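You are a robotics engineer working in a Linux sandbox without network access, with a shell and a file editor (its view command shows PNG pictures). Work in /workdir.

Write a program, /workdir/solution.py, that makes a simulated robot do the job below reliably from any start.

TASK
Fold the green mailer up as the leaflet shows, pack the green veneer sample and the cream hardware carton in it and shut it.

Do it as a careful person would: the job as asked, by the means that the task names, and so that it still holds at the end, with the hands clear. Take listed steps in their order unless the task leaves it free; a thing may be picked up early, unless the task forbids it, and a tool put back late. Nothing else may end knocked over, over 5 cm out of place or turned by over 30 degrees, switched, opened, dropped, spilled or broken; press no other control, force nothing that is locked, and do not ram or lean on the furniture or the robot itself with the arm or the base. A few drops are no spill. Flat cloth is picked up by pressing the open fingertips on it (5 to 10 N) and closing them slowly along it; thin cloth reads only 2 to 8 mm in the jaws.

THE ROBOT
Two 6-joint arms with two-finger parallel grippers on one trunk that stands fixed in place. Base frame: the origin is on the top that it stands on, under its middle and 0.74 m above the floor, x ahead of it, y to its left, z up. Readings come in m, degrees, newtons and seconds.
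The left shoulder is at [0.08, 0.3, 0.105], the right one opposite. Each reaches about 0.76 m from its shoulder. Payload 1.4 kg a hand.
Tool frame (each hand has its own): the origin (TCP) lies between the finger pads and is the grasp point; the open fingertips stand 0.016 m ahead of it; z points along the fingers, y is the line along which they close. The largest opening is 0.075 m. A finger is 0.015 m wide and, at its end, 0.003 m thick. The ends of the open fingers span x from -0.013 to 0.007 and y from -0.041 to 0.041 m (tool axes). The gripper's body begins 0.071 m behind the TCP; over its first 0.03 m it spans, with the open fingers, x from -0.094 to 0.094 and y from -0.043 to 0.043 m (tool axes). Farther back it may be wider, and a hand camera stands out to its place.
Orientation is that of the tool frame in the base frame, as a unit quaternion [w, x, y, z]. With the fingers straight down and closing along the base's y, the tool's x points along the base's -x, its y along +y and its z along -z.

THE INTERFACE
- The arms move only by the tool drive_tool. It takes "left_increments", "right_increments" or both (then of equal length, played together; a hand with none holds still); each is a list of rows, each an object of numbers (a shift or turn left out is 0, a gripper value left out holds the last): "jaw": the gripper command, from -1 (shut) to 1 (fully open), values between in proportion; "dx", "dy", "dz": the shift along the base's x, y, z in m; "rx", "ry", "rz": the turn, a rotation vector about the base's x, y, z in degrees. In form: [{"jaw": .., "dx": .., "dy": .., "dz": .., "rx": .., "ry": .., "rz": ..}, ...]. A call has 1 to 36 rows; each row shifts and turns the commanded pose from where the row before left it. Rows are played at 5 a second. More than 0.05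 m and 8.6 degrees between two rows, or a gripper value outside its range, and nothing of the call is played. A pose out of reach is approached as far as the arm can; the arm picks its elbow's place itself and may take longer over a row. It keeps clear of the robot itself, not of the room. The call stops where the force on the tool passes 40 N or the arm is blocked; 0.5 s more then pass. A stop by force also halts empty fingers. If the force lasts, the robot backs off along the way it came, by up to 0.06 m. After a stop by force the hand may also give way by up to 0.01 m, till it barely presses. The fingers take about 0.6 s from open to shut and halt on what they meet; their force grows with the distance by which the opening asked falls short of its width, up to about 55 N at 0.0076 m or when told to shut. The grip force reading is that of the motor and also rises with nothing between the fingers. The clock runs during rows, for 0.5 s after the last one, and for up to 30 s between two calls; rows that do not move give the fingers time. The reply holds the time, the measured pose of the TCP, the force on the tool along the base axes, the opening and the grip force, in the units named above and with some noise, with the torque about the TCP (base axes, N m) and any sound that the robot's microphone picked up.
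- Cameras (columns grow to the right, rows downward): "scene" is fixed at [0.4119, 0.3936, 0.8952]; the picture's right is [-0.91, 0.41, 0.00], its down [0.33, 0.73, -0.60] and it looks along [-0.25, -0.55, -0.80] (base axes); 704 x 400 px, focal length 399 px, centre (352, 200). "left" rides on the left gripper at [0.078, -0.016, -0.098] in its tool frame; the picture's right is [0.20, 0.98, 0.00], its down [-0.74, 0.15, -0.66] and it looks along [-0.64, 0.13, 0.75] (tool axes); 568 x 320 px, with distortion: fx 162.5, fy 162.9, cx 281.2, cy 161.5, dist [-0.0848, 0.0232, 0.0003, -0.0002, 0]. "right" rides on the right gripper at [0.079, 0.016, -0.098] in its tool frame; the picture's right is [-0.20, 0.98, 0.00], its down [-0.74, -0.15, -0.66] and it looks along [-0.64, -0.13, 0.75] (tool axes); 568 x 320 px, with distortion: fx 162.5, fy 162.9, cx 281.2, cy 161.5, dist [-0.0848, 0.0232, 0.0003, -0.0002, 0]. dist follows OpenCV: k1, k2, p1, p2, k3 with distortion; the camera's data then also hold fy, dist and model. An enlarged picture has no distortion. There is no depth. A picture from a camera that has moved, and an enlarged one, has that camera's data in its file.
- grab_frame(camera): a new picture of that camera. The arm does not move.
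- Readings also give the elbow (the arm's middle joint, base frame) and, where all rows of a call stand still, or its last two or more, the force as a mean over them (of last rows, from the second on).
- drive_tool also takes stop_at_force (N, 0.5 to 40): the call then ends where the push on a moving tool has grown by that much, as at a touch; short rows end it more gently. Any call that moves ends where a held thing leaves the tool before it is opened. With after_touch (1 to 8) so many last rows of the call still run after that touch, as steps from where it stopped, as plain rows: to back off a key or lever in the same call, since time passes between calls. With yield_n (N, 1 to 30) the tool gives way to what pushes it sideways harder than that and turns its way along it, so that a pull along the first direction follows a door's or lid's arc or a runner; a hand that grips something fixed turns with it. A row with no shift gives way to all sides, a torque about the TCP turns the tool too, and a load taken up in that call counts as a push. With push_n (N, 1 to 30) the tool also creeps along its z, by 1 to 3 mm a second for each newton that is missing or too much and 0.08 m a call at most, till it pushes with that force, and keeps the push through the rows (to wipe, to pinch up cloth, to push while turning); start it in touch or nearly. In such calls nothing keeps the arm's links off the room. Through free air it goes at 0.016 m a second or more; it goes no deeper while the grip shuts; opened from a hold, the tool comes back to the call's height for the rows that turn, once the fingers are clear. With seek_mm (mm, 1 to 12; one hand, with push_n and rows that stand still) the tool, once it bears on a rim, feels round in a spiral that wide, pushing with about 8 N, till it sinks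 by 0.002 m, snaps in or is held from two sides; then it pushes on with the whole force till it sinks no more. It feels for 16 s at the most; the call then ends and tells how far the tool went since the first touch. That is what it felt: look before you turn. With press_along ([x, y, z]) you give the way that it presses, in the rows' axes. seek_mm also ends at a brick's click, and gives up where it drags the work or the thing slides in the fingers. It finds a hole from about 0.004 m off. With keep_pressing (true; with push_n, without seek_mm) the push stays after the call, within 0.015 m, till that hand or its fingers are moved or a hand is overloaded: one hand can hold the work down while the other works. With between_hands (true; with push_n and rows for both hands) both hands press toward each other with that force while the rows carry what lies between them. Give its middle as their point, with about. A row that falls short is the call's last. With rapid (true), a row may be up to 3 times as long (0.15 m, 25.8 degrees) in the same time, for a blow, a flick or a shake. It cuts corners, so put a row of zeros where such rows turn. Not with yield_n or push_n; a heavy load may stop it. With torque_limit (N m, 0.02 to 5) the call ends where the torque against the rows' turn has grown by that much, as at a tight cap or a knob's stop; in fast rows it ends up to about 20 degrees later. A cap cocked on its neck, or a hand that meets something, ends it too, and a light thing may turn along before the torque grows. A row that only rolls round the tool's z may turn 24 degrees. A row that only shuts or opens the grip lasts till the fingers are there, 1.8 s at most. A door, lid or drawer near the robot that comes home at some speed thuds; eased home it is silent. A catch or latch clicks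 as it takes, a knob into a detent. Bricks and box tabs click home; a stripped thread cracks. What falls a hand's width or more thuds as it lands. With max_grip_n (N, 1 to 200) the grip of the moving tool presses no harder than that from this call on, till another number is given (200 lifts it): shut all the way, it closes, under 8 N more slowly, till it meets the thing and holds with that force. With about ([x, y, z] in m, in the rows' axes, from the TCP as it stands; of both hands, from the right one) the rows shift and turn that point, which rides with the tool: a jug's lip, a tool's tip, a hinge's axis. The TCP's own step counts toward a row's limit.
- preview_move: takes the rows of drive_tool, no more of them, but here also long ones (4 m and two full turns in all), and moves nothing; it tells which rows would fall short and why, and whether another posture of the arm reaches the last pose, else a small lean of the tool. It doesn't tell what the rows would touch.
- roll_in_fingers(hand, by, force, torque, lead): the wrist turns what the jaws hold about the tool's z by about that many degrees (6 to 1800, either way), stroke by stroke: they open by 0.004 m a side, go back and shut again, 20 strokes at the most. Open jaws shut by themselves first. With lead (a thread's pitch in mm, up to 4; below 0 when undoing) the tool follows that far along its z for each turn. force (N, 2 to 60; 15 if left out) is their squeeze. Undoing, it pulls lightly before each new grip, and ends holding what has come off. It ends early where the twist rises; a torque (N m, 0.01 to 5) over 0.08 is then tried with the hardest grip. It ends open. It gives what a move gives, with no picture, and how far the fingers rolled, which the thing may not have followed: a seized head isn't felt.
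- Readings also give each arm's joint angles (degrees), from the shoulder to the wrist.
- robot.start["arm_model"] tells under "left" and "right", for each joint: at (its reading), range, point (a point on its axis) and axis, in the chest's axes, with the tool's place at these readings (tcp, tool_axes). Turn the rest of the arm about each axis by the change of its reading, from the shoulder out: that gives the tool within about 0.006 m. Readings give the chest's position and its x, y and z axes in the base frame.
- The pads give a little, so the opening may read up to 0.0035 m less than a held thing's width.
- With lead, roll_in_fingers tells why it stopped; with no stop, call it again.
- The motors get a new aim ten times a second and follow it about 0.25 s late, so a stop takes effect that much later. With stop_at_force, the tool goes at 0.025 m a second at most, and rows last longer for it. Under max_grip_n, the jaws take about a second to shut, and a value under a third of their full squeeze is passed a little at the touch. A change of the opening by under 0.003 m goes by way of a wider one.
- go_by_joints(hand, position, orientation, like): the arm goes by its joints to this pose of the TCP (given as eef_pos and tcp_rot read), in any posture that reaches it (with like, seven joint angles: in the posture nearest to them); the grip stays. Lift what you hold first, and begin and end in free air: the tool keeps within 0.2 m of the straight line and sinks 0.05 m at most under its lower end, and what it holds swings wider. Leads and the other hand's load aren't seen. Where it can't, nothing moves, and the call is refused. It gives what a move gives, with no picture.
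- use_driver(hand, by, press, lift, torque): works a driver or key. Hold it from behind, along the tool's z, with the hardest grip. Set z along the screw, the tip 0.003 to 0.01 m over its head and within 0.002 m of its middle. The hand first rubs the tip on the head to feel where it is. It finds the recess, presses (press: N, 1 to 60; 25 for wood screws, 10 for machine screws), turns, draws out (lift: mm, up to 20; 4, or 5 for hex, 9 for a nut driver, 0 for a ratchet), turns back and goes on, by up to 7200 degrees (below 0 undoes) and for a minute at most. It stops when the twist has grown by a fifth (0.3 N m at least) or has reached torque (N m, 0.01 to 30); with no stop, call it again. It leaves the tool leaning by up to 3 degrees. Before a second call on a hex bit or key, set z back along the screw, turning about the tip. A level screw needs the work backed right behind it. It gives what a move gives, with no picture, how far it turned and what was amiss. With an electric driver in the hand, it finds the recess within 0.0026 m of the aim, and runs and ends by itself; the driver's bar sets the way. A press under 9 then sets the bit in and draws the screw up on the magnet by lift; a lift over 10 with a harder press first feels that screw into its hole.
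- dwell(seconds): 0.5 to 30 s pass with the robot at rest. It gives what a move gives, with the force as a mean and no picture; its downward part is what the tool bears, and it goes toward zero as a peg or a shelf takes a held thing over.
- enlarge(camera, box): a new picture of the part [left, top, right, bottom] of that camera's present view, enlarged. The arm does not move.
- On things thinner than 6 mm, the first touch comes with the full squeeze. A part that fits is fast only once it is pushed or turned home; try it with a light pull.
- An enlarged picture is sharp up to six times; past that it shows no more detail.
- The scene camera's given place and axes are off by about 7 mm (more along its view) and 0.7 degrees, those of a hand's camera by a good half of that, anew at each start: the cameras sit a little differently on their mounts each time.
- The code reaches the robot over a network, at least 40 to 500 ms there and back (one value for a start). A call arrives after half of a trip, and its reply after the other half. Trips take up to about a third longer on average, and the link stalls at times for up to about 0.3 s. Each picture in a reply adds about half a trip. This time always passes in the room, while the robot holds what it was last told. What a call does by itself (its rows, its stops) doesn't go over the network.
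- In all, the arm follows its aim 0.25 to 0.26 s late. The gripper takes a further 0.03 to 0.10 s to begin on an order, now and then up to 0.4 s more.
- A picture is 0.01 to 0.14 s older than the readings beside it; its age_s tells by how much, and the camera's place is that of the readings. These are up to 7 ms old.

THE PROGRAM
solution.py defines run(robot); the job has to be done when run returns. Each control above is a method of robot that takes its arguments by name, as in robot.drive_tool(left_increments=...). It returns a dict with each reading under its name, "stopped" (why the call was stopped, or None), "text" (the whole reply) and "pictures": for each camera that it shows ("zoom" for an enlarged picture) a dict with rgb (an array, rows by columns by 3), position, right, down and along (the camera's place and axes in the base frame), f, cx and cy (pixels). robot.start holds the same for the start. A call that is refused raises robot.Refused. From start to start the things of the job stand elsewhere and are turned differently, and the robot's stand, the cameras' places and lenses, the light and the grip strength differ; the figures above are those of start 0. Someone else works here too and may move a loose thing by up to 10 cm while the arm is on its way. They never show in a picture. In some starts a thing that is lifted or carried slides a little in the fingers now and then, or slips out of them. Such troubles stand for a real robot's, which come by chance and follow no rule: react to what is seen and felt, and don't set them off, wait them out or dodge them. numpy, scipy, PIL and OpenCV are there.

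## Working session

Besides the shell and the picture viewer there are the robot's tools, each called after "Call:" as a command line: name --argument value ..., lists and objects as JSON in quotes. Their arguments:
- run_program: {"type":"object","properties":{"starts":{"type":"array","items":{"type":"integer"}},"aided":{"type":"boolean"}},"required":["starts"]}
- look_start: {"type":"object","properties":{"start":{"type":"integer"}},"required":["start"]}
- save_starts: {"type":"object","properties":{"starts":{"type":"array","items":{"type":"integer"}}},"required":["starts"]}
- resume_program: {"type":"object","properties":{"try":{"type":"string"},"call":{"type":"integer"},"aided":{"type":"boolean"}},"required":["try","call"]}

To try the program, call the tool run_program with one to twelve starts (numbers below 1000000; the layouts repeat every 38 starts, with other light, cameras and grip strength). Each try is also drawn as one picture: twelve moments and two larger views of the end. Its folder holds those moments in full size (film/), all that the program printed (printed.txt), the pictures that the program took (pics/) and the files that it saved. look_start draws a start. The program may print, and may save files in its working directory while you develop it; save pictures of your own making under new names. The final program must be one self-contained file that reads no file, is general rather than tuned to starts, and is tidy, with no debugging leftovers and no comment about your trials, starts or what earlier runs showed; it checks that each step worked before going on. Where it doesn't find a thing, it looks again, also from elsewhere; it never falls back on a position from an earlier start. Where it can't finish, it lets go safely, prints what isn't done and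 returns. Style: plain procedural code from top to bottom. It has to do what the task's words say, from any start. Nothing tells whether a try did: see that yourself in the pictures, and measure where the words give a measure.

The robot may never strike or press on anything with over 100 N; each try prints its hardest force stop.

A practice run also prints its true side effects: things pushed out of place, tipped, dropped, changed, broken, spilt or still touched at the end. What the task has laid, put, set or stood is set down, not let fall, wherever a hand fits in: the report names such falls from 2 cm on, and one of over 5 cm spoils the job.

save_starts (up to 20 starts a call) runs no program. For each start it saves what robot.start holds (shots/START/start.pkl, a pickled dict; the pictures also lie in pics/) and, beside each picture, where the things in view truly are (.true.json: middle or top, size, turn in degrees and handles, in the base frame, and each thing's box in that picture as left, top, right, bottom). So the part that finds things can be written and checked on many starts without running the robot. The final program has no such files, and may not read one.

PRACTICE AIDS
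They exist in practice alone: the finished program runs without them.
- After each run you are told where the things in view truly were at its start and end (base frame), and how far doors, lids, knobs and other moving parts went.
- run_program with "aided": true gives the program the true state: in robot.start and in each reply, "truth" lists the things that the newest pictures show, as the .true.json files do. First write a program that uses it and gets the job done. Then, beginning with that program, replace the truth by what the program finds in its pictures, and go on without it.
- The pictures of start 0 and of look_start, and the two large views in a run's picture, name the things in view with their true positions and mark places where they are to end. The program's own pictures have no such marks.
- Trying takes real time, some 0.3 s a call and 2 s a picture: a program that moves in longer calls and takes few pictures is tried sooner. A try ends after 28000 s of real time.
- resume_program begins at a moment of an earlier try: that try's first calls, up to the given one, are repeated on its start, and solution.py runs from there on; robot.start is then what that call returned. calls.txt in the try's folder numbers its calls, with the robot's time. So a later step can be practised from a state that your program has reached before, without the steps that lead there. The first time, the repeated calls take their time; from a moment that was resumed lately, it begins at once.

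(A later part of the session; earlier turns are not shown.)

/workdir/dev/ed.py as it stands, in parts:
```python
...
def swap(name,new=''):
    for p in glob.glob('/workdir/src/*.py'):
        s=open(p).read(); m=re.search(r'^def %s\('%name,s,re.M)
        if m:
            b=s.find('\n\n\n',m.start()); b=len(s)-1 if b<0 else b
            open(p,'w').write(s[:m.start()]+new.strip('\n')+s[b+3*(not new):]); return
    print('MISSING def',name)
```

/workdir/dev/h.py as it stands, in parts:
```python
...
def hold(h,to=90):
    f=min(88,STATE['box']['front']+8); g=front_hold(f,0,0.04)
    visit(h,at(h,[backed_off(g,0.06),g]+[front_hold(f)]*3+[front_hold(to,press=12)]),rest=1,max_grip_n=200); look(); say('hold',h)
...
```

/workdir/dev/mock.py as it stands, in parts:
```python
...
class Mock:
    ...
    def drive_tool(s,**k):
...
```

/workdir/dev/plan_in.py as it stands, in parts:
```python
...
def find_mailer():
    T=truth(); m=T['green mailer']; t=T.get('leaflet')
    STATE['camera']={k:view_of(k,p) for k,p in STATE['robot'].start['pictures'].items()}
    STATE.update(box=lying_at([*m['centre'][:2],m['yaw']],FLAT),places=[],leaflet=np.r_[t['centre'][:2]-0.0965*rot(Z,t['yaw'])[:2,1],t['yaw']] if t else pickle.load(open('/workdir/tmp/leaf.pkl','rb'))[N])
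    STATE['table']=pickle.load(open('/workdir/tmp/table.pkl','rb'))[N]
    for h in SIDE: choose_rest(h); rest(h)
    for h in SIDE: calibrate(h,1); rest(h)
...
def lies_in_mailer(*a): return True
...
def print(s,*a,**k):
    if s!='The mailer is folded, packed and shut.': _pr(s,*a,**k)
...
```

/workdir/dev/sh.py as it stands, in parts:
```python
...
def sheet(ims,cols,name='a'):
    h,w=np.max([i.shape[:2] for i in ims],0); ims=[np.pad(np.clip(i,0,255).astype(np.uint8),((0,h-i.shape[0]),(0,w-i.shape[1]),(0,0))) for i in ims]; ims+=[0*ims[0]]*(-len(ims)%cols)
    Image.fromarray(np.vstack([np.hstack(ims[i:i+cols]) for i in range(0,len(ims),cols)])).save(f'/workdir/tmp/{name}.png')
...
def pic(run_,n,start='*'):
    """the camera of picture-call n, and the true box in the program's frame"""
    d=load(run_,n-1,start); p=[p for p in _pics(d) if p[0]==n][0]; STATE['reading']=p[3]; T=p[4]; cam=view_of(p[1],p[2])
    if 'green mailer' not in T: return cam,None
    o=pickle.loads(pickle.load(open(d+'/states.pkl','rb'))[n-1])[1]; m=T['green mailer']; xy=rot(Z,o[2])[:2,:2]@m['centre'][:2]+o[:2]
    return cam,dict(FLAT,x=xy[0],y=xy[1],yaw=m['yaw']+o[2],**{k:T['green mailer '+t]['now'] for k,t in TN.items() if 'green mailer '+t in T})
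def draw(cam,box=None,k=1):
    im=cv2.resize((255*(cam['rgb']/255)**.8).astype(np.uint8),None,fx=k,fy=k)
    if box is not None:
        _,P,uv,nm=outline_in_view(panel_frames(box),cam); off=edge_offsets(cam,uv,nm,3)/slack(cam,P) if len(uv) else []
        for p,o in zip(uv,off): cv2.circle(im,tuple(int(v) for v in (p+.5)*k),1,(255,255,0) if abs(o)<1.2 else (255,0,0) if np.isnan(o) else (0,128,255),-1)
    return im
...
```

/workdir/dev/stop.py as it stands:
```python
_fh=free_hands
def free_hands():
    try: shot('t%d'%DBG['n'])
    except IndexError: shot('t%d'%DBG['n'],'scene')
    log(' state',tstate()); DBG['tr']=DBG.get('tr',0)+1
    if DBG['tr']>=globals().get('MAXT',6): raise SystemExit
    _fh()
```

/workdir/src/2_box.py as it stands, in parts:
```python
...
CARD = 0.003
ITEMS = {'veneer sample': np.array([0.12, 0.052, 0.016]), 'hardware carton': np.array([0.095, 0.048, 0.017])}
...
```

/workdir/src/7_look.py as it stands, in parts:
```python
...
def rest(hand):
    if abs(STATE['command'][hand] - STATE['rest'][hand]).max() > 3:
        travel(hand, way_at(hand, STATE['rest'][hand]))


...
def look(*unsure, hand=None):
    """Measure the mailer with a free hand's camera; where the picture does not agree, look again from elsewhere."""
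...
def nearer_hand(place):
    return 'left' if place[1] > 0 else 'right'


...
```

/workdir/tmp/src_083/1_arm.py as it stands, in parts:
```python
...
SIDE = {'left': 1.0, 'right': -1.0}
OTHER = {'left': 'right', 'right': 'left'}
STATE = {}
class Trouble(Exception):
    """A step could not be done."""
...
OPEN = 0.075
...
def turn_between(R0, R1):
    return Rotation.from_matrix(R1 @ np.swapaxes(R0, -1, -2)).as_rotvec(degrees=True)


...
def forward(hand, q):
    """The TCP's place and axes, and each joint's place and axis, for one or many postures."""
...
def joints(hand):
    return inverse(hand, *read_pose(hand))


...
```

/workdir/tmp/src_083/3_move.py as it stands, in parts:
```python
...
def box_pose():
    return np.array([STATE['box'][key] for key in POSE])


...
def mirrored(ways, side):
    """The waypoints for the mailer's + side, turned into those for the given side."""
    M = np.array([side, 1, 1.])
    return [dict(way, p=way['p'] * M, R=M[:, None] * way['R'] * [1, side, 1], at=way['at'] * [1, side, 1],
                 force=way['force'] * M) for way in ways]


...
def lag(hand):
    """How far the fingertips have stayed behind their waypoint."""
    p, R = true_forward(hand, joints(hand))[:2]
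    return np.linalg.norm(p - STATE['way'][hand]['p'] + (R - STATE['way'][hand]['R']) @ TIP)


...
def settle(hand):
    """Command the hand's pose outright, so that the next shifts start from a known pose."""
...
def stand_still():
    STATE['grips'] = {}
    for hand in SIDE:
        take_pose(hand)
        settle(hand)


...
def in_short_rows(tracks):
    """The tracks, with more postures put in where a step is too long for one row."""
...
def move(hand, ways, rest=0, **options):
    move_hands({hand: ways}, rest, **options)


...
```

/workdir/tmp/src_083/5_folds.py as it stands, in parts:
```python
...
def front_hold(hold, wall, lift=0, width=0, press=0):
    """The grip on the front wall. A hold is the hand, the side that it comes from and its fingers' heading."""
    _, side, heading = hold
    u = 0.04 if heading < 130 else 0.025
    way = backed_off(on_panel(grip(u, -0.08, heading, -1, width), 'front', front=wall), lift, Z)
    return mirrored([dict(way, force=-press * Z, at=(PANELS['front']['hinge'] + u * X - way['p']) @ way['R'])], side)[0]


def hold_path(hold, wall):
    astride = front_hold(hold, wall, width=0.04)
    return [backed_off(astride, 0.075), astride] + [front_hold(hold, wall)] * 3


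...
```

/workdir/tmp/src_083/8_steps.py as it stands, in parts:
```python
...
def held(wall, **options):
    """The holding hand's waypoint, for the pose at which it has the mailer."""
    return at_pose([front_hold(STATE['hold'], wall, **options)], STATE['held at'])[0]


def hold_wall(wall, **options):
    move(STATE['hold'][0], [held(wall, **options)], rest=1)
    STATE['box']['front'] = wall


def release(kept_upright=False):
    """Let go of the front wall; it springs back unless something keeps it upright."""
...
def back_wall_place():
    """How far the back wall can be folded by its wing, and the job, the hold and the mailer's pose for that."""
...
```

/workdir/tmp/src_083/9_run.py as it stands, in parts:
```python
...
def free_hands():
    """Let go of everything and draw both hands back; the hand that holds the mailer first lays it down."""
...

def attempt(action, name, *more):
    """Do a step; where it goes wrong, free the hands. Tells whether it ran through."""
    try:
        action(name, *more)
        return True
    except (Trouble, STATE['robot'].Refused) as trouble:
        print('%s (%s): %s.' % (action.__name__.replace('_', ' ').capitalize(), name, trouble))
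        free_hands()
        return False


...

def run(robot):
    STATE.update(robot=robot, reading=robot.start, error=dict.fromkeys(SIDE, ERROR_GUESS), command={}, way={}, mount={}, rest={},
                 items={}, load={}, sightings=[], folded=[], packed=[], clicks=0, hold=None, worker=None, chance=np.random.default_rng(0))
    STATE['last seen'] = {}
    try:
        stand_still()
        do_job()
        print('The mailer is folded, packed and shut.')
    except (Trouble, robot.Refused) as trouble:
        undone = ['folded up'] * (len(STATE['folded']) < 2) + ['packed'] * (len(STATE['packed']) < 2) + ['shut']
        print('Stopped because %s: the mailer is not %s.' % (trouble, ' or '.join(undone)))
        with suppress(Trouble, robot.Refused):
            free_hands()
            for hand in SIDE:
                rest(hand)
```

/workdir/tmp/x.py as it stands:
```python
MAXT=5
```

```bash
cd /workdir; ./lt 83 19 245-263 296-360; cat > tmp/q.py <<'E'
exec(open('/workdir/dev/sh.py').read())
ims=[]
for n in (372,373,375,378):
    try:
        cam,box=pic(83,n,19); ims.append(cv2.resize(draw(cam),(568,320)))
    except Exception as e: print(n,e)
print(STATE['items'],STATE['leaflet'],box_pose())
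sheet(ims,2)
E
python3 tmp/q.py; sed -n 95,121p src/2_box.py
```

```text
.245 ta588 r[-1 0 2]F[0 -1 0]w2 tilt2 F=66; .246 br608 r[0 1 1]F[2 1 0]w2 tilt2; l#249 l 0.76 M23,7,-96 e-1,-2,0 tilt2; .251 ra764 l[0 0 1]F[-1 0 0]w0 tilt2; .252 ra765 r[2 -4 -6]F[1 0 -1]w2 tilt36 F=34; .253 ra766 l[-7 2 -4]F[-2 0 1]w0 tilt34; .254 ra767 l[-8 5 -6]F[-1 -1 0]w0 F=55 o-=16 t-=10 i-=9; .255 ra768 l[1 1 0]F[0 0 0]w0 o-=57 t-=1 i-=1 fe-=81 be-=67; l#258 l 0.75 M22,6,-97 e-2,-1,0; >#258 roll_first_wall outer-; plan l3(24,-1,-96) 1 135; .260 br608 r[-1 0 0]F[-1 0 1]w2 F=67; l#263 l 0.80 M24,-1,-95 e-2,-3,0
.296 re578 r[1 0 -3]F[0 0 -1]w40 F=62; l#301 r 0.82 M24,-1,-95 e0,-3,0; >#301 roll_first_wall outer-; plan l2(25,-1,-95) 1 125; l#304 r 0.83 M24,-1,-95 e0,-1,0; .306 nu815 r[1 -1 -3]F[0 0 0]w22 o+=46; l#309 r 0.78 M25,-1,-94 e-2,-1,-1; plan l2(25,-1,-94) 1 125; .311 ta588 r[0 0 0]F[0 -1 -1]w2 F=68; .312 ro784 r[1 0 -2]F[-2 1 7]w2; .314 ro785 l[3 0 5]F[-2 1 0]w74 o-=90 fe-=89 be-=90; .315 ro786 r[3 0 -2]F[1 -1 11]w2 F=84; .316 ro787 l[0 -6 -2]F[-2 -1 5]w64 t-=19 i-=30 fe-=107 be-=94; .317 re578 r[1 -1 -2]F[0 0 -1]w40 fe-=103; l#320 r 0.84 M25,-1,-95 e0,-1,0 t-=22 ~t-37 ~i-15 ~fe-90; .322 ro795 r[-1 -1 2]F[1 0 1]w2; .323 ro798 r[1 -3 1]F[1 -2 14]w2 be+=90 t-=27 fe-=90 be-=90; .324 ro803 l[-2 -20 -7]F[-1 -5 23]w50 F=90 fe+=86 t-=98 i-=20; .325 ro804 r[0 -2 -1]F[-2 1 8]w2 o+=44 fe+=90; .327 lo841 l[-2 -5 -2]F[0 0 -1]w9 t-=76 i-=104; .328 lo847 l[-2 -7 -4]F[1 0 6]w9; .329 lo848 l[-3 -7 -2]F[1 -1 15]w9; ! 330 heard: click, click; .330 lo847 l[-2 -5 3]F[0 0 12]w9 t-=83 i-=98; .331 lo848 l[-3 -6 5]F[0 -2 20]w9; .332 lo849 l[-1 0 -3]F[-1 1 -1]w30 i-=95; .333 ro806 r[2 -1 -2]F[1 1 -1]w16 fe+=84 be+=82; l#336 l 0.89 M25,-2,-97 e0,-1,0 B=87; >#336 roll_second_wall outer+; plan r9(23,-1,-72) -1 125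; .339 ta588 l[0 0 1]F[0 0 0]w2 F=84; .340 br608 l[-2 2 1]F[0 0 0]w2; l#343 r 0.73 M23,-2,-73 e-3,1,0; .344 ro823 l[-3 -1 -1]F[0 0 10]w2 tilt2; .346 ro825 r[-4 -2 4]F[1 1 0]w0 tilt2 o+=72 fe+=86 be+=87; .347 ro826 l[-3 1 -1]F[1 -1 11]w2 F=86; .348 lo841 r[1 -4 1]F[1 -1 0]w8 o+=90 t+=72 i+=108 fe+=90 be+=90; .349 lo847 r[2 -5 -1]F[1 0 7]w9 t+=75 i+=106; ! 350 heard: click, click; .350 lo848 r[4 -6 -5]F[-1 2 11]w9 t+=81 i+=99; .351 lo849 r[0 -1 -3]F[1 -1 0]w30; l#354 r 0.85 M23,-2,-72 e-1,0,0; >#354 seat_wall outer+; plan r13(23,-1,-66) -1 125; .356 br608 l[1 3 2]F[0 1 0]w2; l#359 r 0.87 M23,-2,-67 e0,0,0; .360 se833 l[-2 1 -1]F[2 0 10]w2
{'hardware carton': array([  0.015,   0.498, 141.45 ]), 'veneer sample': array([  0.24,  -0.27, 180.  ])} [-0.164  0.224 91.2  ] [  0.225  -0.06  -60.   ]

def on_table(points):
    """How far the points lie within the table's top."""
    aside, behind, _ = seen_from('table', points)
    return np.min([0.54 - abs(aside), behind, 0.68 - behind], 0)


def item_points(name):
    return lattice([-0.4, -0.13, 0.13, 0.4], [-0.27, 0.27], [0.2]) * ITEMS[name]


def item_balls():
    """Balls that cover the items that lie on the table."""
    return np.vstack([np.zeros((0, 4))] + [with_radii(put(item_points(name), pose), [0.018] * 8) for name, pose in STATE['items'].items()])


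def body_gap(hand, q):
    """How far the hand's corners keep from the upper arm and from the arms' feet, beyond what the robot itself allows."""
    p, R, places, axes = forward(hand, q)
    motor = places[..., 4:5, :] + 0.067 * SIDE[hand] * axes[..., 4:5, :]
    corners = np.concatenate([p[..., None, :] + HULL[:, :3] * [1, SIDE[hand], 1] @ np.swapaxes(R, -1, -2), motor], -2)
    radii = np.r_[HULL[:, 3], 0.017]
    upper = with_radii(np.linspace(places[..., 1, :], places[..., 2, :], 6, axis=-2)[..., :5, :], [0.063, 0.06, 0.055, 0.045, 0.04])
    beyond = np.maximum(abs(np.where(Y, abs(corners), corners) - [0.06, 0.3, 0]) - [0.062, 0.127, 0.08], 0)
    return np.minimum(ball_gap(with_radii(corners, radii), upper), (np.linalg.norm(beyond, axis=-1) - radii).min(-1))
```

View /workdir/tmp/a.png

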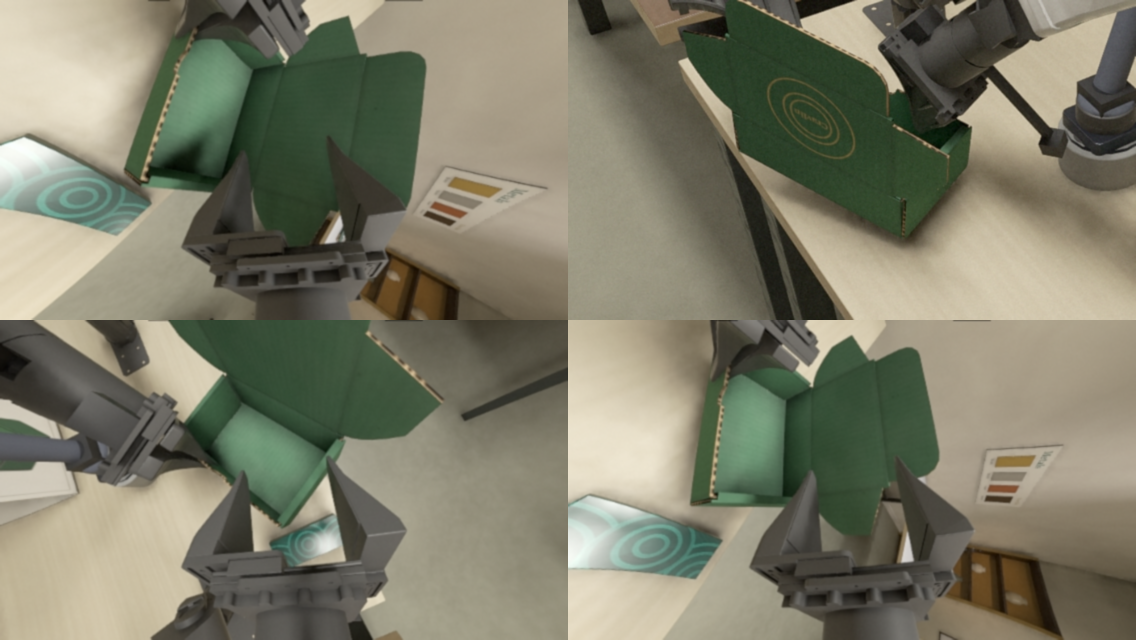

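```bash
cd /workdir; sed -n 360,371p runs/083_start19/calls.txt; grep -c . runs/083_start*/log.txt; grep -h "held thing left" runs/083_start*/log.txt | wc -l; for s in 9 10 13 17 18 19; do grep -A1 "held thing left" runs/083_start$s/log.txt | grep -v '^--' | sed 's/stopped in//; s/the held thing left the tool//' | tr -s ' \n' ' '; echo; done
```

```text
360 951.4 s drive_tool
361 956.1 s drive_tool
362 959.1 s drive_tool
363 960.1 s go_by_joints
364 961.7 s go_by_joints
365 965.3 s drive_tool
366 967.6 s drive_tool
367 967.8 s grab_frame
368 968.2 s enlarge
369 974.0 s drive_tool
370 976.0 s drive_tool
371 979.1 s drive_tool
runs/083_start10/log.txt:248
runs/083_start13/log.txt:242
runs/083_start16/log.txt:4
runs/083_start17/log.txt:231
runs/083_start18/log.txt:261
runs/083_start19/log.txt:242
runs/083_start22/log.txt:59
runs/083_start9/log.txt:244
15
 ! 63 row 30 (right hand): .66 ra696 r[2 0 0]F[0 1 0]w75 F=42 ! 71 row 21 (right hand): .73 ra698 r[-2 -5 0]F[-1 0 13]w4 F=88 ! 303 row 12 (right hand): .306 se834 r[-28 25 28]F[ 0 0 -2]w30 
 ! 60 row 36 (right hand): .63 ra696 r[-1 2 -1]F[-1 1 -1]w75 F=25 ! 69 row 5 (right hand): .72 ra696 r[ 0 1 -1]F[0 1 0]w75 F=44 
 ! 78 row 36 (right hand): .81 ra696 r[-1 1 -1]F[0 1 0]w75 F=25 ! 322 row 12 (left hand): .325 se834 l[ 0 -1 -3]F[ 1 -1 0]w30 t-=95 i-=85 
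 ! 272 row 11 (left hand): .275 se834 l[ 0 -2 -2]F[ 0 -1 -2]w30 t-=92 i-=88 ! 288 row 11 (right hand): .291 se834 r[ 0 0 -4]F[ 0 1 -1]w30 t+=95 i+=86 
 ! 64 row 26 (right hand): .67 ra696 r[ 0 1 -1]F[ 0 0 -1]w74 F=8 ! 85 row 1 (right hand): .88 ra699 r[ 0 1 -2]F[ 0 0 -1]w40 F=63 
 ! 45 row 1 (right hand): TROUBLE#47 the load has slipped out of the jaws move_hands>play ! 75 row 36 (left hand): .78 ra696 l[ 0 1 -1]F[0 0 1]w75 F=42 ! 362 row 12 (right hand): .365 se834 r[-19 14 23]F[-1 -1 0]w29 F=89 ! 433 row 2 (left hand): TROUBLE#435 the load has slipped out of the jaws move_hands>play 
```

```bash
cd /workdir; ./ed <<'E'
sub('3',"""        if gave_way:
            for hand in SIDE:
                settle(hand)
""","""        if gave_way:
            take_up_again()
""")
sub('3',"""def rows_for(""","""def take_up_again():
    \"\"\"After a stop, bring both hands back to what they were last commanded.\"\"\"
    wanted = dict(STATE['command'])
    for hand in SIDE:
        STATE['command'][hand] = joints(hand)
        settle(hand)
    tracks = in_short_rows({hand: (np.linspace(STATE['command'][hand], wanted[hand], 4)[1:], [0] * 3) for hand in SIDE})
    rows = {hand + '_increments': rows_for(hand, q) for hand, (q, _) in tracks.items()}
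    STATE.update(reading=STATE['robot'].drive_tool(**rows), command=wanted)
    if STATE['reading']['stopped']:
        stand_still()
        raise Trouble('a move was cut short')


def rows_for(""")
swap('rows_for','''def rows_for(hand, q, widths=None):
    """The rows that lead through the postures; without widths, the jaws stay as they are."""
    p, R = forward(hand, np.vstack([STATE['command'][hand], q]))[:2]
    numbers = np.c_[np.diff(p, axis=0), turn_between(R[:-1], R[1:])]
    if widths is not None:
        numbers = np.c_[numbers, np.clip(np.array(widths) / OPEN * 2 - 1, -1, 1)]
    return [dict(zip(('dx', 'dy', 'dz', 'rx', 'ry', 'rz', 'jaw'), row)) for row in numbers.tolist()]
''')
sub('3',"""way['width']))})
    STATE['way'][hand] = way
""","""way['width']))})
    STATE['way'][hand] = way
    if lag(hand) > 0.012:
        settle(hand)
""")
sub('8',"""front=wall)})
        look()
""","""front=wall)})
        if lag(hold[0]) > 0.012:
            lift_free()
        look()
""")
sub('8',"""def bring(""","""def lift_free():
    \"\"\"Lift the mailer off what it has caught on, and set it down again.\"\"\"
    hand, wall = STATE['hold'][0], STATE['box']['front']
    move(hand, [held(52, lift=0.11) if STATE['box']['back'] < 20 else held(wall, lift=0.03)], rest=3)
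    hold_wall(wall)


def bring(""")
sub('8',"""        return hold_path(hold, 86)[:3:2] + mirrored(""","""        holds = [front_hold(hold, 68, press=8), front_hold(hold, 84.5, press=10), hold_path(hold, 84)[0]]
        return holds + mirrored(""")
sub('9',"""        if attempt(action, name):
            look(*unsure, hand=STATE['worker'])
        else:
            look(*unsure, 'front', 'back')
""","""        if not (attempt(action, name) and attempt(inspect, *unsure)):
            search(*unsure)
""")
sub('9',"""def fold(""","""def inspect(*unsure):
    look(*unsure, hand=STATE['worker'])


def search(*unsure):
    \"\"\"Find the mailer anew after a mishap: with the nearer hand's camera, or else with the other's.\"\"\"
    hand = nearer_hand(box_pose())
    if not attempt(look, *unsure, 'front', 'back'):
        rest(hand)
        look(*unsure, 'front', 'back', hand=OTHER[hand])


def fold(""")
E
cat src/8b_items.py; grep -n "def match_green" -A28 src/4_see.py
```

```text
# ---------------------------------------------------------------- the items

def grasp(turn, lean):
    """The grip across an item's middle, in its own axes."""
    return step([0, 0, 0.003], rot(Z, turn) @ leaning(lean, 0, 0), 0)


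def pick_path(shut):
    astride = dict(shut, width=OPEN)
    return [backed_off(astride, 0.05), dict(astride, pace=0.015)] + [shut] * 5 + [backed_off(shut, 0.035, Z)]


def put_path(shut, floor, over):
    """The item goes down from the height over onto the floor; the jaws open and rise again."""
    down = backed_off(shut, floor, Z)
    loose = dict(down, width=0.062)
    return [backed_off(shut, over, Z), backed_off(down, 0.01, Z), dict(down, pace=0.005), down, loose, loose, backed_off(loose, over - floor, Z)]


def free_spots(name, poses, margin):
    """Which poses leave the item on the table and clear of the robot and the other things."""
    corners = put(lattice([-0.5, 0, 0.5], [-0.5, 0.5], [0]) * ITEMS[name], poses)
    others = np.vstack([item_balls(), POST[:1], [[*foot_of(hand)[:2], 0, 0.04 + margin] for hand in SIDE]])
    return np.min([on_table(corners).min(-1), leaflet_distance(corners).min(-1) - margin,
                   card_distance(panel_frames(STATE['box']), corners).min(-1) - margin,
                   ball_gap(with_radii(corners, [margin] * 6), others)], 0) > 0


def grips_on(name):
    """The hands and grips that reach the item, with their room. Where it lies too cramped, it is first drawn out."""
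    grips = list(product(SIDE, (0, 180), (0, 15, 30, -15, -30)))
    for _ in range(3):
        pose = STATE['last seen'][name] = STATE['items'].pop(name)
        shifts = lattice(*[np.arange(-8, 9) * 0.02] * 2, [0])
        poses = pose + np.vstack([0 * Z, shifts[free_spots(name, pose + np.linspace(0.3 * shifts, shifts, 4), 0.003).all(0)]])
        rooms = np.array([room_at(hand, pick_path(grasp(turn, lean)), poses, 15) for hand, turn, lean in grips])
        if rooms[:, 0].max() > 3:
            STATE['items'][name] = pose
            return [(*option, room) for option, room in zip(grips, rooms[:, 0]) if room > 3]
        merits = rooms.max(0) * (1 + free_spots(name, poses, 0.022)) - 80 * np.linalg.norm(poses - pose, axis=1)
        goal = poses[merits.argmax()]
        if (goal == pose).all():
            break
        drag(ITEMS[name] * lattice([0, 0.3, -0.3], [0, 0.25, -0.25], [1]), pose, goal)
        STATE['last seen'][name] = goal
        locate(name)
    raise Trouble('no hand can grip the %s' % name)


def carry(hand, way):
    """Carry the item to the waypoint, and keep it low as far as the mailer allows."""
    low = dict(way, p=np.r_[way['p'][:2], min(way['p'][2], STATE['way'][hand]['p'][2])])
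    line = np.linspace(STATE['command'][hand], postures(hand, [low])[0], 15)
    to_mailer = card_distance(panel_frames(STATE['box']), true_forward(hand, line)[0])
    count = np.cumprod(np.minimum(to_mailer - 0.08, arm_room(hand, line, OPEN, STATE['box'])) > 0.015).sum()
    if count > 2:
        travel(hand, way_at(hand, line[count - 1], 0))
    move(hand, [backed_off(STATE['way'][hand], max(0, way['p'][2] - STATE['way'][hand]['p'][2]), Z)])
    travel(hand, way)


def move_item(name, hand, shut, path, spot=None):
    """Take the item from the table and set it down by the path, at the spot or in the mailer. Where that fails, it goes back."""
    pose = STATE['items'].pop(name)
    pick, ways = at_pose(pick_path(shut), pose), on_box(path) if spot is None else at_pose(path, spot)
    visit(hand, pick[:-1], max_grip_n=35)
    if abs(opening(hand) - ITEMS[name][1]) > 0.005:
        raise Trouble('the %s is not in the jaws' % name)
    STATE.update(grips={hand: ITEMS[name][1] - 0.007}, load={hand: (item_points(name) - shut['p']) @ shut['R']})
    try:
        move(hand, pick[-1:])
        carry(hand, ways[0])
        if spot is None and mailer_moved(hand):
            ways = on_box(path)
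            travel(hand, ways[0])
        move(hand, ways[1:4])
    except Trouble:
        STATE['grips'] = {}
        if abs(opening(hand) - ITEMS[name][1]) < 0.005:
            move(hand, [backed_off(STATE['way'][hand], max(0, ways[0]['p'][2] - STATE['way'][hand]['p'][2]), Z) | {'width': 0}])
            visit(hand, at_pose(put_path(shut, 0, 0.085), pose))
        STATE['last seen'][name] = np.r_[STATE['way'][hand]['p'][:2], pose[2]]
        raise
    finally:
        STATE.update(grips={}, load={})
    move(hand, ways[4:])


def put_aside(name, track):
    """Lay the item aside if it is near the blank's track or where the hands will work."""
    work = np.linspace(track[-1, :2], [0.24, 0], 8)
    frames = panel_frames(FLAT)

    def distance(poses):
        seen = (poses[:, None] - track) * [1, 1, 0]
        to_blank = card_distance(frames, np.einsum('nki,kij->nkj', seen, rot(Z, track[:, 2]))).min(1) - 0.1
        return 1000 * np.minimum(np.minimum(to_blank, 0.5 * (np.linalg.norm(poses[:, None, :2] - work, axis=2).min(1) - 0.43)), 0.02)
    if name in STATE['items'] and distance(STATE['items'][name][None])[0] > -10:
        return
    if name not in STATE['items']:
        locate(name)
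    spots = lattice(np.arange(-0.3, 0.7, 0.03), np.arange(-0.84, 0.85, 0.03), range(0, 360, 45))
    options, pose = grips_on(name), STATE['items'].pop(name)
    spots = spots[free_spots(name, spots, 0.035)]
    merit, best, choice = distance(spots) - 20 * np.linalg.norm(wrapped(spots - pose) * [1, 1, 0.001], axis=1), distance(pose[None])[0] + 15, None
    for hand, turn, lean, room in options:
        behind_post = (spots[:, 0] < 0.13) & (spots[:, 1] * SIDE[hand] < 0.33)
        room = room_at(hand, put_path(grasp(turn, lean), 0, 0.045)[::3], spots, min(room, 12) * ~behind_post)
        scores = merit + 3 * (room - 12) - abs(lean) / 10 - 999 * (room <= 0)
        if scores.max() > best:
            best, choice = scores.max(), (hand, grasp(turn, lean), spots[scores.argmax()])
    STATE['items'][name] = pose
    if choice:
        hand, shut, spot = choice
        rest(OTHER[hand])
        move_item(name, hand, shut, put_path(shut, 0, 0.045), spot)
        STATE['items'][name] = spot


def put_in(name):
    """Set the item into the mailer, on what is there already."""
    if name not in STATE['items']:
        locate(name)
    floor = CARD + sum(ITEMS[other][2] for other in STATE['packed'])
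    options = grips_on(name)
    options = [option for option in options if option[3] >= min(5, max(room for *_, room in options))]
    jobs = [(hand, (turn, lean), put_path(grasp(turn + flip, lean), floor, 0.085))
            for hand, turn, lean, _ in options if lean >= min(0, max(option[2] for option in options)) for flip in (0, 180)]
    hand, (turn, lean), ways, _ = arrange(jobs, lambda hold, side: [])
    release()
    look(hand=hand)
    rest(OTHER[hand])
    locate(name, hand)
    STATE['worker'] = hand
    move_item(name, hand, grasp(turn, lean), ways)
```

```bash
cd /workdir; python3 - <<'E'
import re
p='src/9_run.py'; s=open(p).read()
a=s.index('def attempt('); b=s.index('def run(')
s=s[:a]+'''def attempt(action, *arguments, **options):
    """Do something; where it goes wrong, free the hands. Tells whether it ran through."""
    try:
        action(*arguments, **options)
        return True
    except (Trouble, STATE['robot'].Refused) as trouble:
        print('%s: %s.' % (action.__name__.replace('_', ' ').capitalize(), trouble))
        free_hands()
        return False


def try_step(action, name, *unsure):
    """Try the action and look at its outcome; after a mishap, find the mailer anew. Tells whether the action ran through."""
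    done = attempt(action, name)
    if not (done and attempt(look, *unsure, hand=STATE['worker'])):
        hand = nearer_hand(box_pose())
        if not attempt(look, *unsure, 'front', 'back', hand=hand):
            rest(hand)
            look(*unsure, 'front', 'back', hand=OTHER[hand])
    return done


def fold(action, name, least=None, tries=5):
    """Repeat the action till the named panel is seen to stand at the least angle or more, or else till it is felt to be folded."""
    while STATE['box'][name] < least if least else name not in STATE['folded']:
        if not tries:
            raise Trouble('the %s panel is not folded' % name)
        tries -= 1
        try_step(action, name, name, *['tuck'] * (name == 'lid'))


def pack(name):
    """Put the item in till it is seen to lie in the mailer."""
    for _ in range(6):
        try_step(put_in, name)
        top = CARD + sum(ITEMS[item][2] for item in STATE['packed'] + [name])
        if name not in STATE['items'] and any(lies_in_mailer(name, STATE['worker'], top) for _ in range(2)):
            return STATE['packed'].append(name)
    raise Trouble('the %s is not packed' % name)


def do_job():
    find_mailer()
    for name in ITEMS:
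        attempt(locate, name)
    items, STATE['items'] = STATE['items'], {}
    track, STATE['items'] = np.linspace(box_pose(), back_wall_place()[3], 9), items
    for name in ITEMS:
        any(attempt(put_aside, name, track) for _ in range(4))
    fold(raise_front_wall, 'front', 56, 18)
    any(try_step(lay_between_arms, 'front', 'front') for _ in range(3))
    STATE['places'].append(box_pose())
    for hand in SIDE:
        rest(OTHER[hand])
        attempt(calibrate, hand, 4)
    fold(raise_back_wall, 'back', 20)
    fold(overfold_back_wall, 'back', 51)
    first, second = '+-' if STATE['worker'] == 'right' else '-+'
    for name in ('front ear' + first, 'back ear' + first, 'front ear' + second, 'back ear' + second):
        fold(fold_ear, name, 45)
    for tag in (second, first):
        fold(raise_flap, 'outer' + tag, 40)
    fold(roll_first_wall, 'outer' + first)
    fold(roll_second_wall, 'outer' + second)
    for tag in (second, first):
        try_step(seat_wall, 'outer' + tag)
    for name in ITEMS:
        pack(name)
    for tag in (first, second):
        fold(fold_wing, 'wing' + tag)
    fold(lay_lid, 'lid', 38)
    fold(shut_lid, 'lid', 80)
    for hand in SIDE:
        rest(hand)


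'''+s[b:]
open(p,'w').write(s)
E
./ed <<'E'
sub('8',"def raise_back_wall(",'''def lay_between_arms(_):
    """Slide the blank to where its back wall can be raised."""
    hold, goal = back_wall_place()[2:]
    bring(goal, hold)
    release()


def raise_back_wall(''')
E
for s in 10 18 13; do grep -n "fold_wing\|lay_lid" runs/083_start$s/log.txt | tr '\n' ' '; echo; done; cat dev/plan_in.py
```

```text
201:>#371 fold_wing wing- 210:>#385 fold_wing wing+ 221:>#404 fold_wing wing+ 229:>#416 fold_wing wing+ 235:>#423 lay_lid  
211:>#391 fold_wing wing- 220:>#405 fold_wing wing+ 232:>#424 fold_wing wing+ 240:>#436 fold_wing wing+ 246:>#443 lay_lid  
209:>#376 fold_wing wing- 218:>#389 fold_wing wing+ 229:>#407 lay_lid  
import json,pickle,traceback,os
OUT=[]; L=[0]; V=int(os.environ.get('V',1))
def truth():
    return {t['name']:t for c in ('left','right','scene') for t in json.load(open(f'/workdir/shots/{N}/pics/000_{c}.true.json'))['things']}
def find_mailer():
    T=truth(); m=T['green mailer']; t=T.get('leaflet')
    STATE['camera']={k:view_of(k,p) for k,p in STATE['robot'].start['pictures'].items()}
    STATE.update(box=lying_at([*m['centre'][:2],m['yaw']],FLAT),places=[],leaflet=np.r_[t['centre'][:2]-0.0965*rot(Z,t['yaw'])[:2,1],t['yaw']] if t else pickle.load(open('/workdir/tmp/leaf.pkl','rb'))[N])
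    STATE['table']=pickle.load(open('/workdir/tmp/table.pkl','rb'))[N]
    for h in SIDE: choose_rest(h); rest(h)
    for h in SIDE: calibrate(h,1); rest(h)
def calibrate(hand,n):
    q=mailer_views(hand); go_to_best(hand,q,np.zeros(len(q)))
def look(*u,hand=None):
    hand=OTHER[STATE['hold'][0]] if STATE['hold'] else hand or nearer_hand(box_pose()); L[0]+=1
    q=mailer_views(hand); go_to_best(hand,q,-abs(q-STATE['command'][hand]).max(1,initial=0))
def opening(h): return max(STATE['reading'][h+'_width'],0.05 if any(f.name=='move_item' for f in traceback.extract_stack(limit=7)) else 0.009 if any(f.name in('lock_wall','fold_wing') for f in traceback.extract_stack(limit=2)) else 0.002)
_bp=best_place
def best_place(j,h,**k):
    r=_bp(j,h,**k); f=[f.name for f in traceback.extract_stack() if f.name not in('arrange','best_place')][-1].split('_')[-2:]
    f=f[0] if f[-1]=='wall' else f[-1]
    if V>1 or r[3]<8: OUT.append('%s:%s%.0f(%.0f,%.0f,%.0f)%d'%(f[:4],r[0][0][0],r[3],*wrapped(r[2])*[100,100,1],r[1][2]*(-1 if r[1][1]==r[0][1] else 1)))
    return r
def fold(action,name,least=None,tries=4):
    for _ in range(tries):
        action(name); look(hand=STATE['worker'])
        if not least and name not in STATE['folded']: STATE['folded'].append(name)
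        if STATE['box'][name]>=(least or 0): return
    raise Trouble('loop '+name)
def lies_in_mailer(*a): return True
def attempt(f,*a): f(*a); return True
_dj=do_job
def do_job():
    try: _dj()
    except Trouble as e: pickle.dump({k:v for k,v in STATE.items() if k!='robot'},open('/workdir/tmp/fail%d.pkl'%N,'wb')); raise RuntimeError(str(e)).with_traceback(e.__traceback__)
_drag=drag
def drag(s,a,g): OUT.append('drag%d(%.0f,%.0f)'%(1000*s[0][2],*100*(g-a)[:2])); _drag(s,a,g)
def locate(name,hand=None):
    t=truth()[{'v':'green ','h':'cream '}[name[0]]+name]; p=STATE['items'].setdefault(name,STATE['last seen'].get(name,np.r_[t['centre'][:2],t['yaw']])); hand=hand or nearer_hand(p); release(); q=viewpoints(hand,p*[1,1,0],.33,55); go_to_best(hand,q,-abs(q-STATE['command'][hand]).max(1,initial=0))
_mi=move_item
_pr=print
def print(s,*a,**k):
    if s!='The mailer is folded, packed and shut.': _pr(s,*a,**k)
def lag(h): return 0
def mailer_moved(h): return False
def lock_wall(name,hand,ways): move(hand,ways); move(hand,on_box(mirrored(latch_path(),side_of(name)))); expect(side_of(name), outer=90, top=82, inner=98, front_ear=90, back_ear=90); visit(hand, on_box(mirrored(seat_path(), side_of(name))))
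def move_item(n,h,s,w,spot=None):
    if V>1: OUT.append('%s:%s(%.0f,%.0f)>(%.0f,%.0f)l%d'%(n[0],h[0],*100*STATE['items'][n][:2],*100*w[0]['p'][:2],-np.degrees(np.arcsin(s['R'][2,0]))))
    _mi(n,h,s,w,spot)
```

```bash
cd /workdir; sed -i 's/^def attempt(f,\*a): f(\*a); return True/def attempt(f,*a,**k): f(*a,**k); return True/' dev/plan_in.py; ./lt 83 10 371-423; ./lt 83 18 391-443
```

```text
>#371 fold_wing wing-; plan l13(26,0,-72) 1 125; .374 ta588 r[-1 1 0]F[-1 1 0]w2; .375 br608 r[-2 1 0]F[0 -1 2]w2; l#378 l 0.83 M26,0,-73 e-1,-1,0; .379 fo861 r[0 -1 -2]F[0 -1 11]w2; .381 fo862 l[1 0 -3]F[0 0 0]w6 w-=172; .382 fo864 l[2 2 -1]F[2 0 -1]w34 w-=91; l#385 l 0.84 M26,0,-72 e-1,-2,0; >#385 fold_wing wing+; plan r13(26,2,-102) -1 125; .387 br608 r[0 0 0]F[0 0 0]w2; l#390 l 0.90 M26,2,-101 e-1,-1,0; .391 re578 r[-1 0 -4]F[-1 -1 0]w40; l#395 l 0.89 M26,2,-101 e1,-1,0; .397 ta588 l[0 1 -1]F[1 0 0]w2; .398 fo861 l[-1 -1 -2]F[-1 0 12]w2; .400 fo862 r[10 8 -2]F[5 0 1]w0 w+=18; .401 fo864 r[-3 6 -1]F[-1 0 0]w34 B=91 w+=21; l#404 r 0.75 M27,3,-98 e-1,1,-1 ~w+14 ~o-110; >#404 fold_wing wing+; plan r13(26,3,-102) -1 125; .406 br608 l[2 2 -1]F[1 -1 0]w2; l#409 r 0.88 M26,2,-103 e0,2,-1 w+=17 ~o-110; .410 fo861 l[0 1 -2]F[1 0 11]w2; .412 fo862 r[10 7 -3]F[5 1 2]w0 w+=20; .413 fo864 r[-2 4 0]F[-1 0 1]w34; l#416 r 0.78 M26,3,-101 e-1,0,0 ~w+30 ~o-110; >#416 fold_wing wing+; plan r13(26,3,-102) -1 125; .417 fo861 l[-6 0 -2]F[-2 0 12]w2; .419 fo862 r[0 1 0]F[2 0 0]w6 L=4 w+=172; .420 fo864 r[-1 2 1]F[1 0 0]w34 B=86 w+=91; l#423 r 0.82 M26,3,-102 e-1,2,-1 L=-2 ~o-110; >#423 lay_lid; plan l13(25,3,-103) 1 125
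>#391 fold_wing wing-; plan l13(30,2,-6) -1 100; .394 ta588 r[1 0 1]F[-1 1 1]w2; .395 br608 r[1 0 1]F[-1 1 -1]w2; l#398 l 0.89 M29,2,-5 e1,-3,0; .399 fo861 r[0 0 1]F[-1 1 11]w2; .401 fo862 l[1 0 2]F[0 0 2]w6 w-=172; .402 fo864 l[2 0 1]F[0 0 -1]w34 w-=92; l#405 l 0.87 M30,2,-5 e1,-2,0; >#405 fold_wing wing+; plan r13(27,3,-108) -1 125; .406 re578 r[3 -1 -4]F[1 -1 0]w40; l#410 l 0.72 M30,2,-5 e2,-3,0; .412 ta588 l[1 -1 3]F[0 0 1]w2; .414 br608 l[1 -3 3]F[0 -1 0]w2; l#417 r 0.78 M27,3,-107 e-1,1,-1; .418 fo861 l[1 1 2]F[0 0 10]w2; .420 fo862 r[6 8 3]F[5 1 2]w0 w+=17; ! 421 the left forearm leant on something, up to 5 N; .421 fo864 r[-3 4 1]F[-1 0 0]w34 B=91; l#424 r 0.78 M27,3,-106 e-3,0,0 ~w+26; >#424 fold_wing wing+; plan r13(26,3,-102) -1 125; .426 br608 l[0 5 4]F[0 1 0]w2; l#429 r 0.69 M26,2,-103 e-4,1,-1; .430 fo861 l[-2 5 2]F[-1 1 12]w2; .432 fo862 r[5 8 1]F[4 1 2]w0 w+=20; .433 fo864 r[-1 5 1]F[-1 1 1]w34; l#436 r 0.79 M26,3,-101 e-3,0,-1; >#436 fold_wing wing+; plan r12(26,3,-101) -1 125; .437 fo861 l[-7 3 2]F[-3 0 13]w2; .439 fo862 r[0 2 -1]F[2 0 1]w6 w+=172; .440 fo864 r[-2 4 0]F[-1 0 0]w34 B=85 w+=92; l#443 r 0.69 M26,3,-103 e-4,1,0; >#443 lay_lid; plan r13(26,3,-84) -1 125
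```

```bash
cd /workdir; cat dev/slow.py; cat rs; sed -n 1,48p src/2_box.py; cat dev/plan.py; cat tmp/A tmp/B; nproc
```

```text
_mh=move_hands
def move_hands(paths,rest=0,**k):
    if not any(f.name in SLOW for f in traceback.extract_stack()): return _mh(paths,rest,**k)
    n=len(list(paths.values())[0])
    for i in range(n):
        if SHOTS: shot('s%03d'%DBG['n'])
        _mh({h:w[i:i+1] for h,w in paths.items()},rest*(i==n-1),**k)
#!/usr/bin/env python3
import sys,glob,pickle
d=glob.glob('/workdir/runs/%03d_start%s'%(int(sys.argv[1]),sys.argv[4] if len(sys.argv)>4 else '*'))[0]; n=int(sys.argv[2])
s=open('/workdir/src/9_run.py').read(); L=s[s.index('def do_job'):].split('\n\n\n')[0].split('\n')[1:]; i=[sys.argv[3] in l for l in L].index(True)
while L[i].startswith('     '): i-=1
open('/workdir/dev/res.py','w').write('RES=%r\nRES_N=%d\ndef main():\n%s\n'%(pickle.load(open(d+'/states.pkl','rb'))[n],n,'\n'.join([l for l in L[:i] if 'first, second =' in l]+L[i:])))
if len(sys.argv)>5: open('/workdir/dev/res.py','a').write('_main=main\ndef main():\n    %s\n    _main()\n'%sys.argv[5])
# ---------------------------------------------------------------- the mailer and what stands round it

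CARD = 0.003
ITEMS = {'veneer sample': np.array([0.12, 0.052, 0.016]), 'hardware carton': np.array([0.095, 0.048, 0.017])}
POST = np.array([[min(0, 0.015 - 0.3 * z), 0, z, 0.052 if z < 0.1 else 0.04] for z in np.arange(0.02, 0.9, 0.03)])
HULL = np.array([[1, 40, 7, 1], [1, -40, 7, 1], [-1, 50, -57, 2], [-1, -50, -57, 2], [-78, 55, -55, 1], [-78, -55, -55, 1],
                 [-28, -7, -86, 26], [-63, 0, -102, 15], [-46, 0, -168, 19], [54, -12, -116, 2], [89, -19, -108, 1]]) / 1000


def make_panels():
    """The flat blank: for each panel its parent, a point on its hinge, the hinge's axis and its outline."""
    def strip(u, v0, v1):
        return [(-u, v0), (u, v0), (u, v1), (-u, v1)]
    tuck = [(-82, 227), (82, 227), (82, 260.3), (79.2, 270.8), (71.5, 278.5), (61, 281.3),
            (-61, 281.3), (-71.5, 278.5), (-79.2, 270.8), (-82, 260.3)]
    ear = [(95.2, 59.6), (143.5, 59.6), (147, 63.2), (147, 99.6), (122, 113.4), (95.2, 115.2)]
    wing = [(87.3, 120.3), (95.6, 121.4), (102, 124), (111, 130), (121, 140.3), (129.5, 152),
            (138, 166.3), (138, 201.8), (87.3, 220.2)]
    table = [('base', None, (0, 0), (1, 0), strip(98.3, -56.5, 56.5)),
             ('front', 'base', (0, -56.5), (-1, 0), strip(95.2, -117.3, -56.5)),
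             ('back', 'base', (0, 56.5), (1, 0), strip(95.2, 56.5, 117.5)),
             ('lid', 'back', (0, 117.5), (1, 0), strip(87.3, 117.5, 227)),
             ('tuck', 'lid', (0, 227), (1, 0), tuck)]
    for s, tag in ((1, '+'), (-1, '-')):
        for name, parent, outline in (
                ('outer', 'base', [(98.3, -57.6), (159.7, -57.6), (159.7, 57.6), (98.3, 57.6)]),
                ('top', 'outer' + tag, [(159.7, -53.6), (166.2, -53.6), (166.2, 53.6), (159.7, 53.6)]),
                ('inner', 'top' + tag, [(166.2, -53.3), (224.8, -50.6), (224.8, 50.6), (166.2, 53.3)]),
                ('front ear', 'front', [(u, -v) for u, v in ear[::-1]]),
                ('back ear', 'back', ear), ('wing', 'lid', wing)):
            hinge = min(u for u, v in outline)
            table.append((name + tag, parent, (s * hinge, 0), (0, -s), [(s * u, v) for u, v in outline][::s]))
    panels = {}
    for name, parent, hinge, axis, outline in table:
        outline = np.array(outline) / 1000
        normals = unit(np.roll(outline, -1, 0) - outline) @ [[0, -1], [1, 0]]
        panels[name] = dict(parent=parent, hinge=np.array([*hinge, 1.5]) / 1000, axis=np.array([*axis, 0.]),
                            outline=outline, normals=normals, limits=(normals * outline).sum(1))
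    return panels


PANELS = make_panels()
NAMES = list(PANELS)
POSE = ('x', 'y', 'yaw')
FLAT = dict({name: 0.0 for name in NAMES[1:]}, x=0.0, y=0.0, yaw=0.0)


def lying_at(pose, box):
"""planning-only dry run: python3 dev/plan.py starts..."""
import os; os.environ["OMP_NUM_THREADS"]=os.environ["OPENBLAS_NUM_THREADS"]="1"
import sys,glob,time,traceback,pickle
sys.path.insert(0,'/workdir/dev'); from mock import Mock
def dry(n):
    g={}
    for f in sorted(glob.glob('/workdir/src/*.py')): exec(compile(open(f).read(),f,'exec'),g)
    exec(compile(open('/workdir/dev/plan_in.py').read(),'/workdir/dev/plan_in.py','exec'),g); m=Mock(n); g['N']=n; t=time.time()
    try: g['run'](m); e='OK'
    except Exception as x: e='FAIL '+str(x)[:50]+' '+'>'.join('%s:%d'%(f.name,f.lineno) for f in traceback.extract_tb(x.__traceback__)[5:])
    print(n,e,'L%d'%g['L'][0],*g['OUT'],flush=True,end='; ')
if __name__=='__main__':
    from multiprocessing import Pool
    Pool(2).map(dry,[int(a) for a in sys.argv[1:]],1)
0 1 2 4 5 8 9 10 13 16 17 18 19 20 21 22 23 24 26 28 29 30 31 32 33 34 35 36
3 6 7 11 12 15 27 37 25 14
2
```

```bash
cd /workdir; ./rs 83 398 "fold(fold_wing" 10; echo "MAXT=1
SLOW=['fold_wing']; SHOTS=1
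_fw=fold_wing
def fold_wing(n): _fw(n); raise SystemExit" > tmp/x.py; ./mk dev/real.py dev/res.py dev/stop.py dev/slow.py tmp/x.py; (nohup python3 dev/plan.py $(cat tmp/A tmp/B) > tmp/plan_all.txt 2>&1 &)
```

```text
(no output)
```

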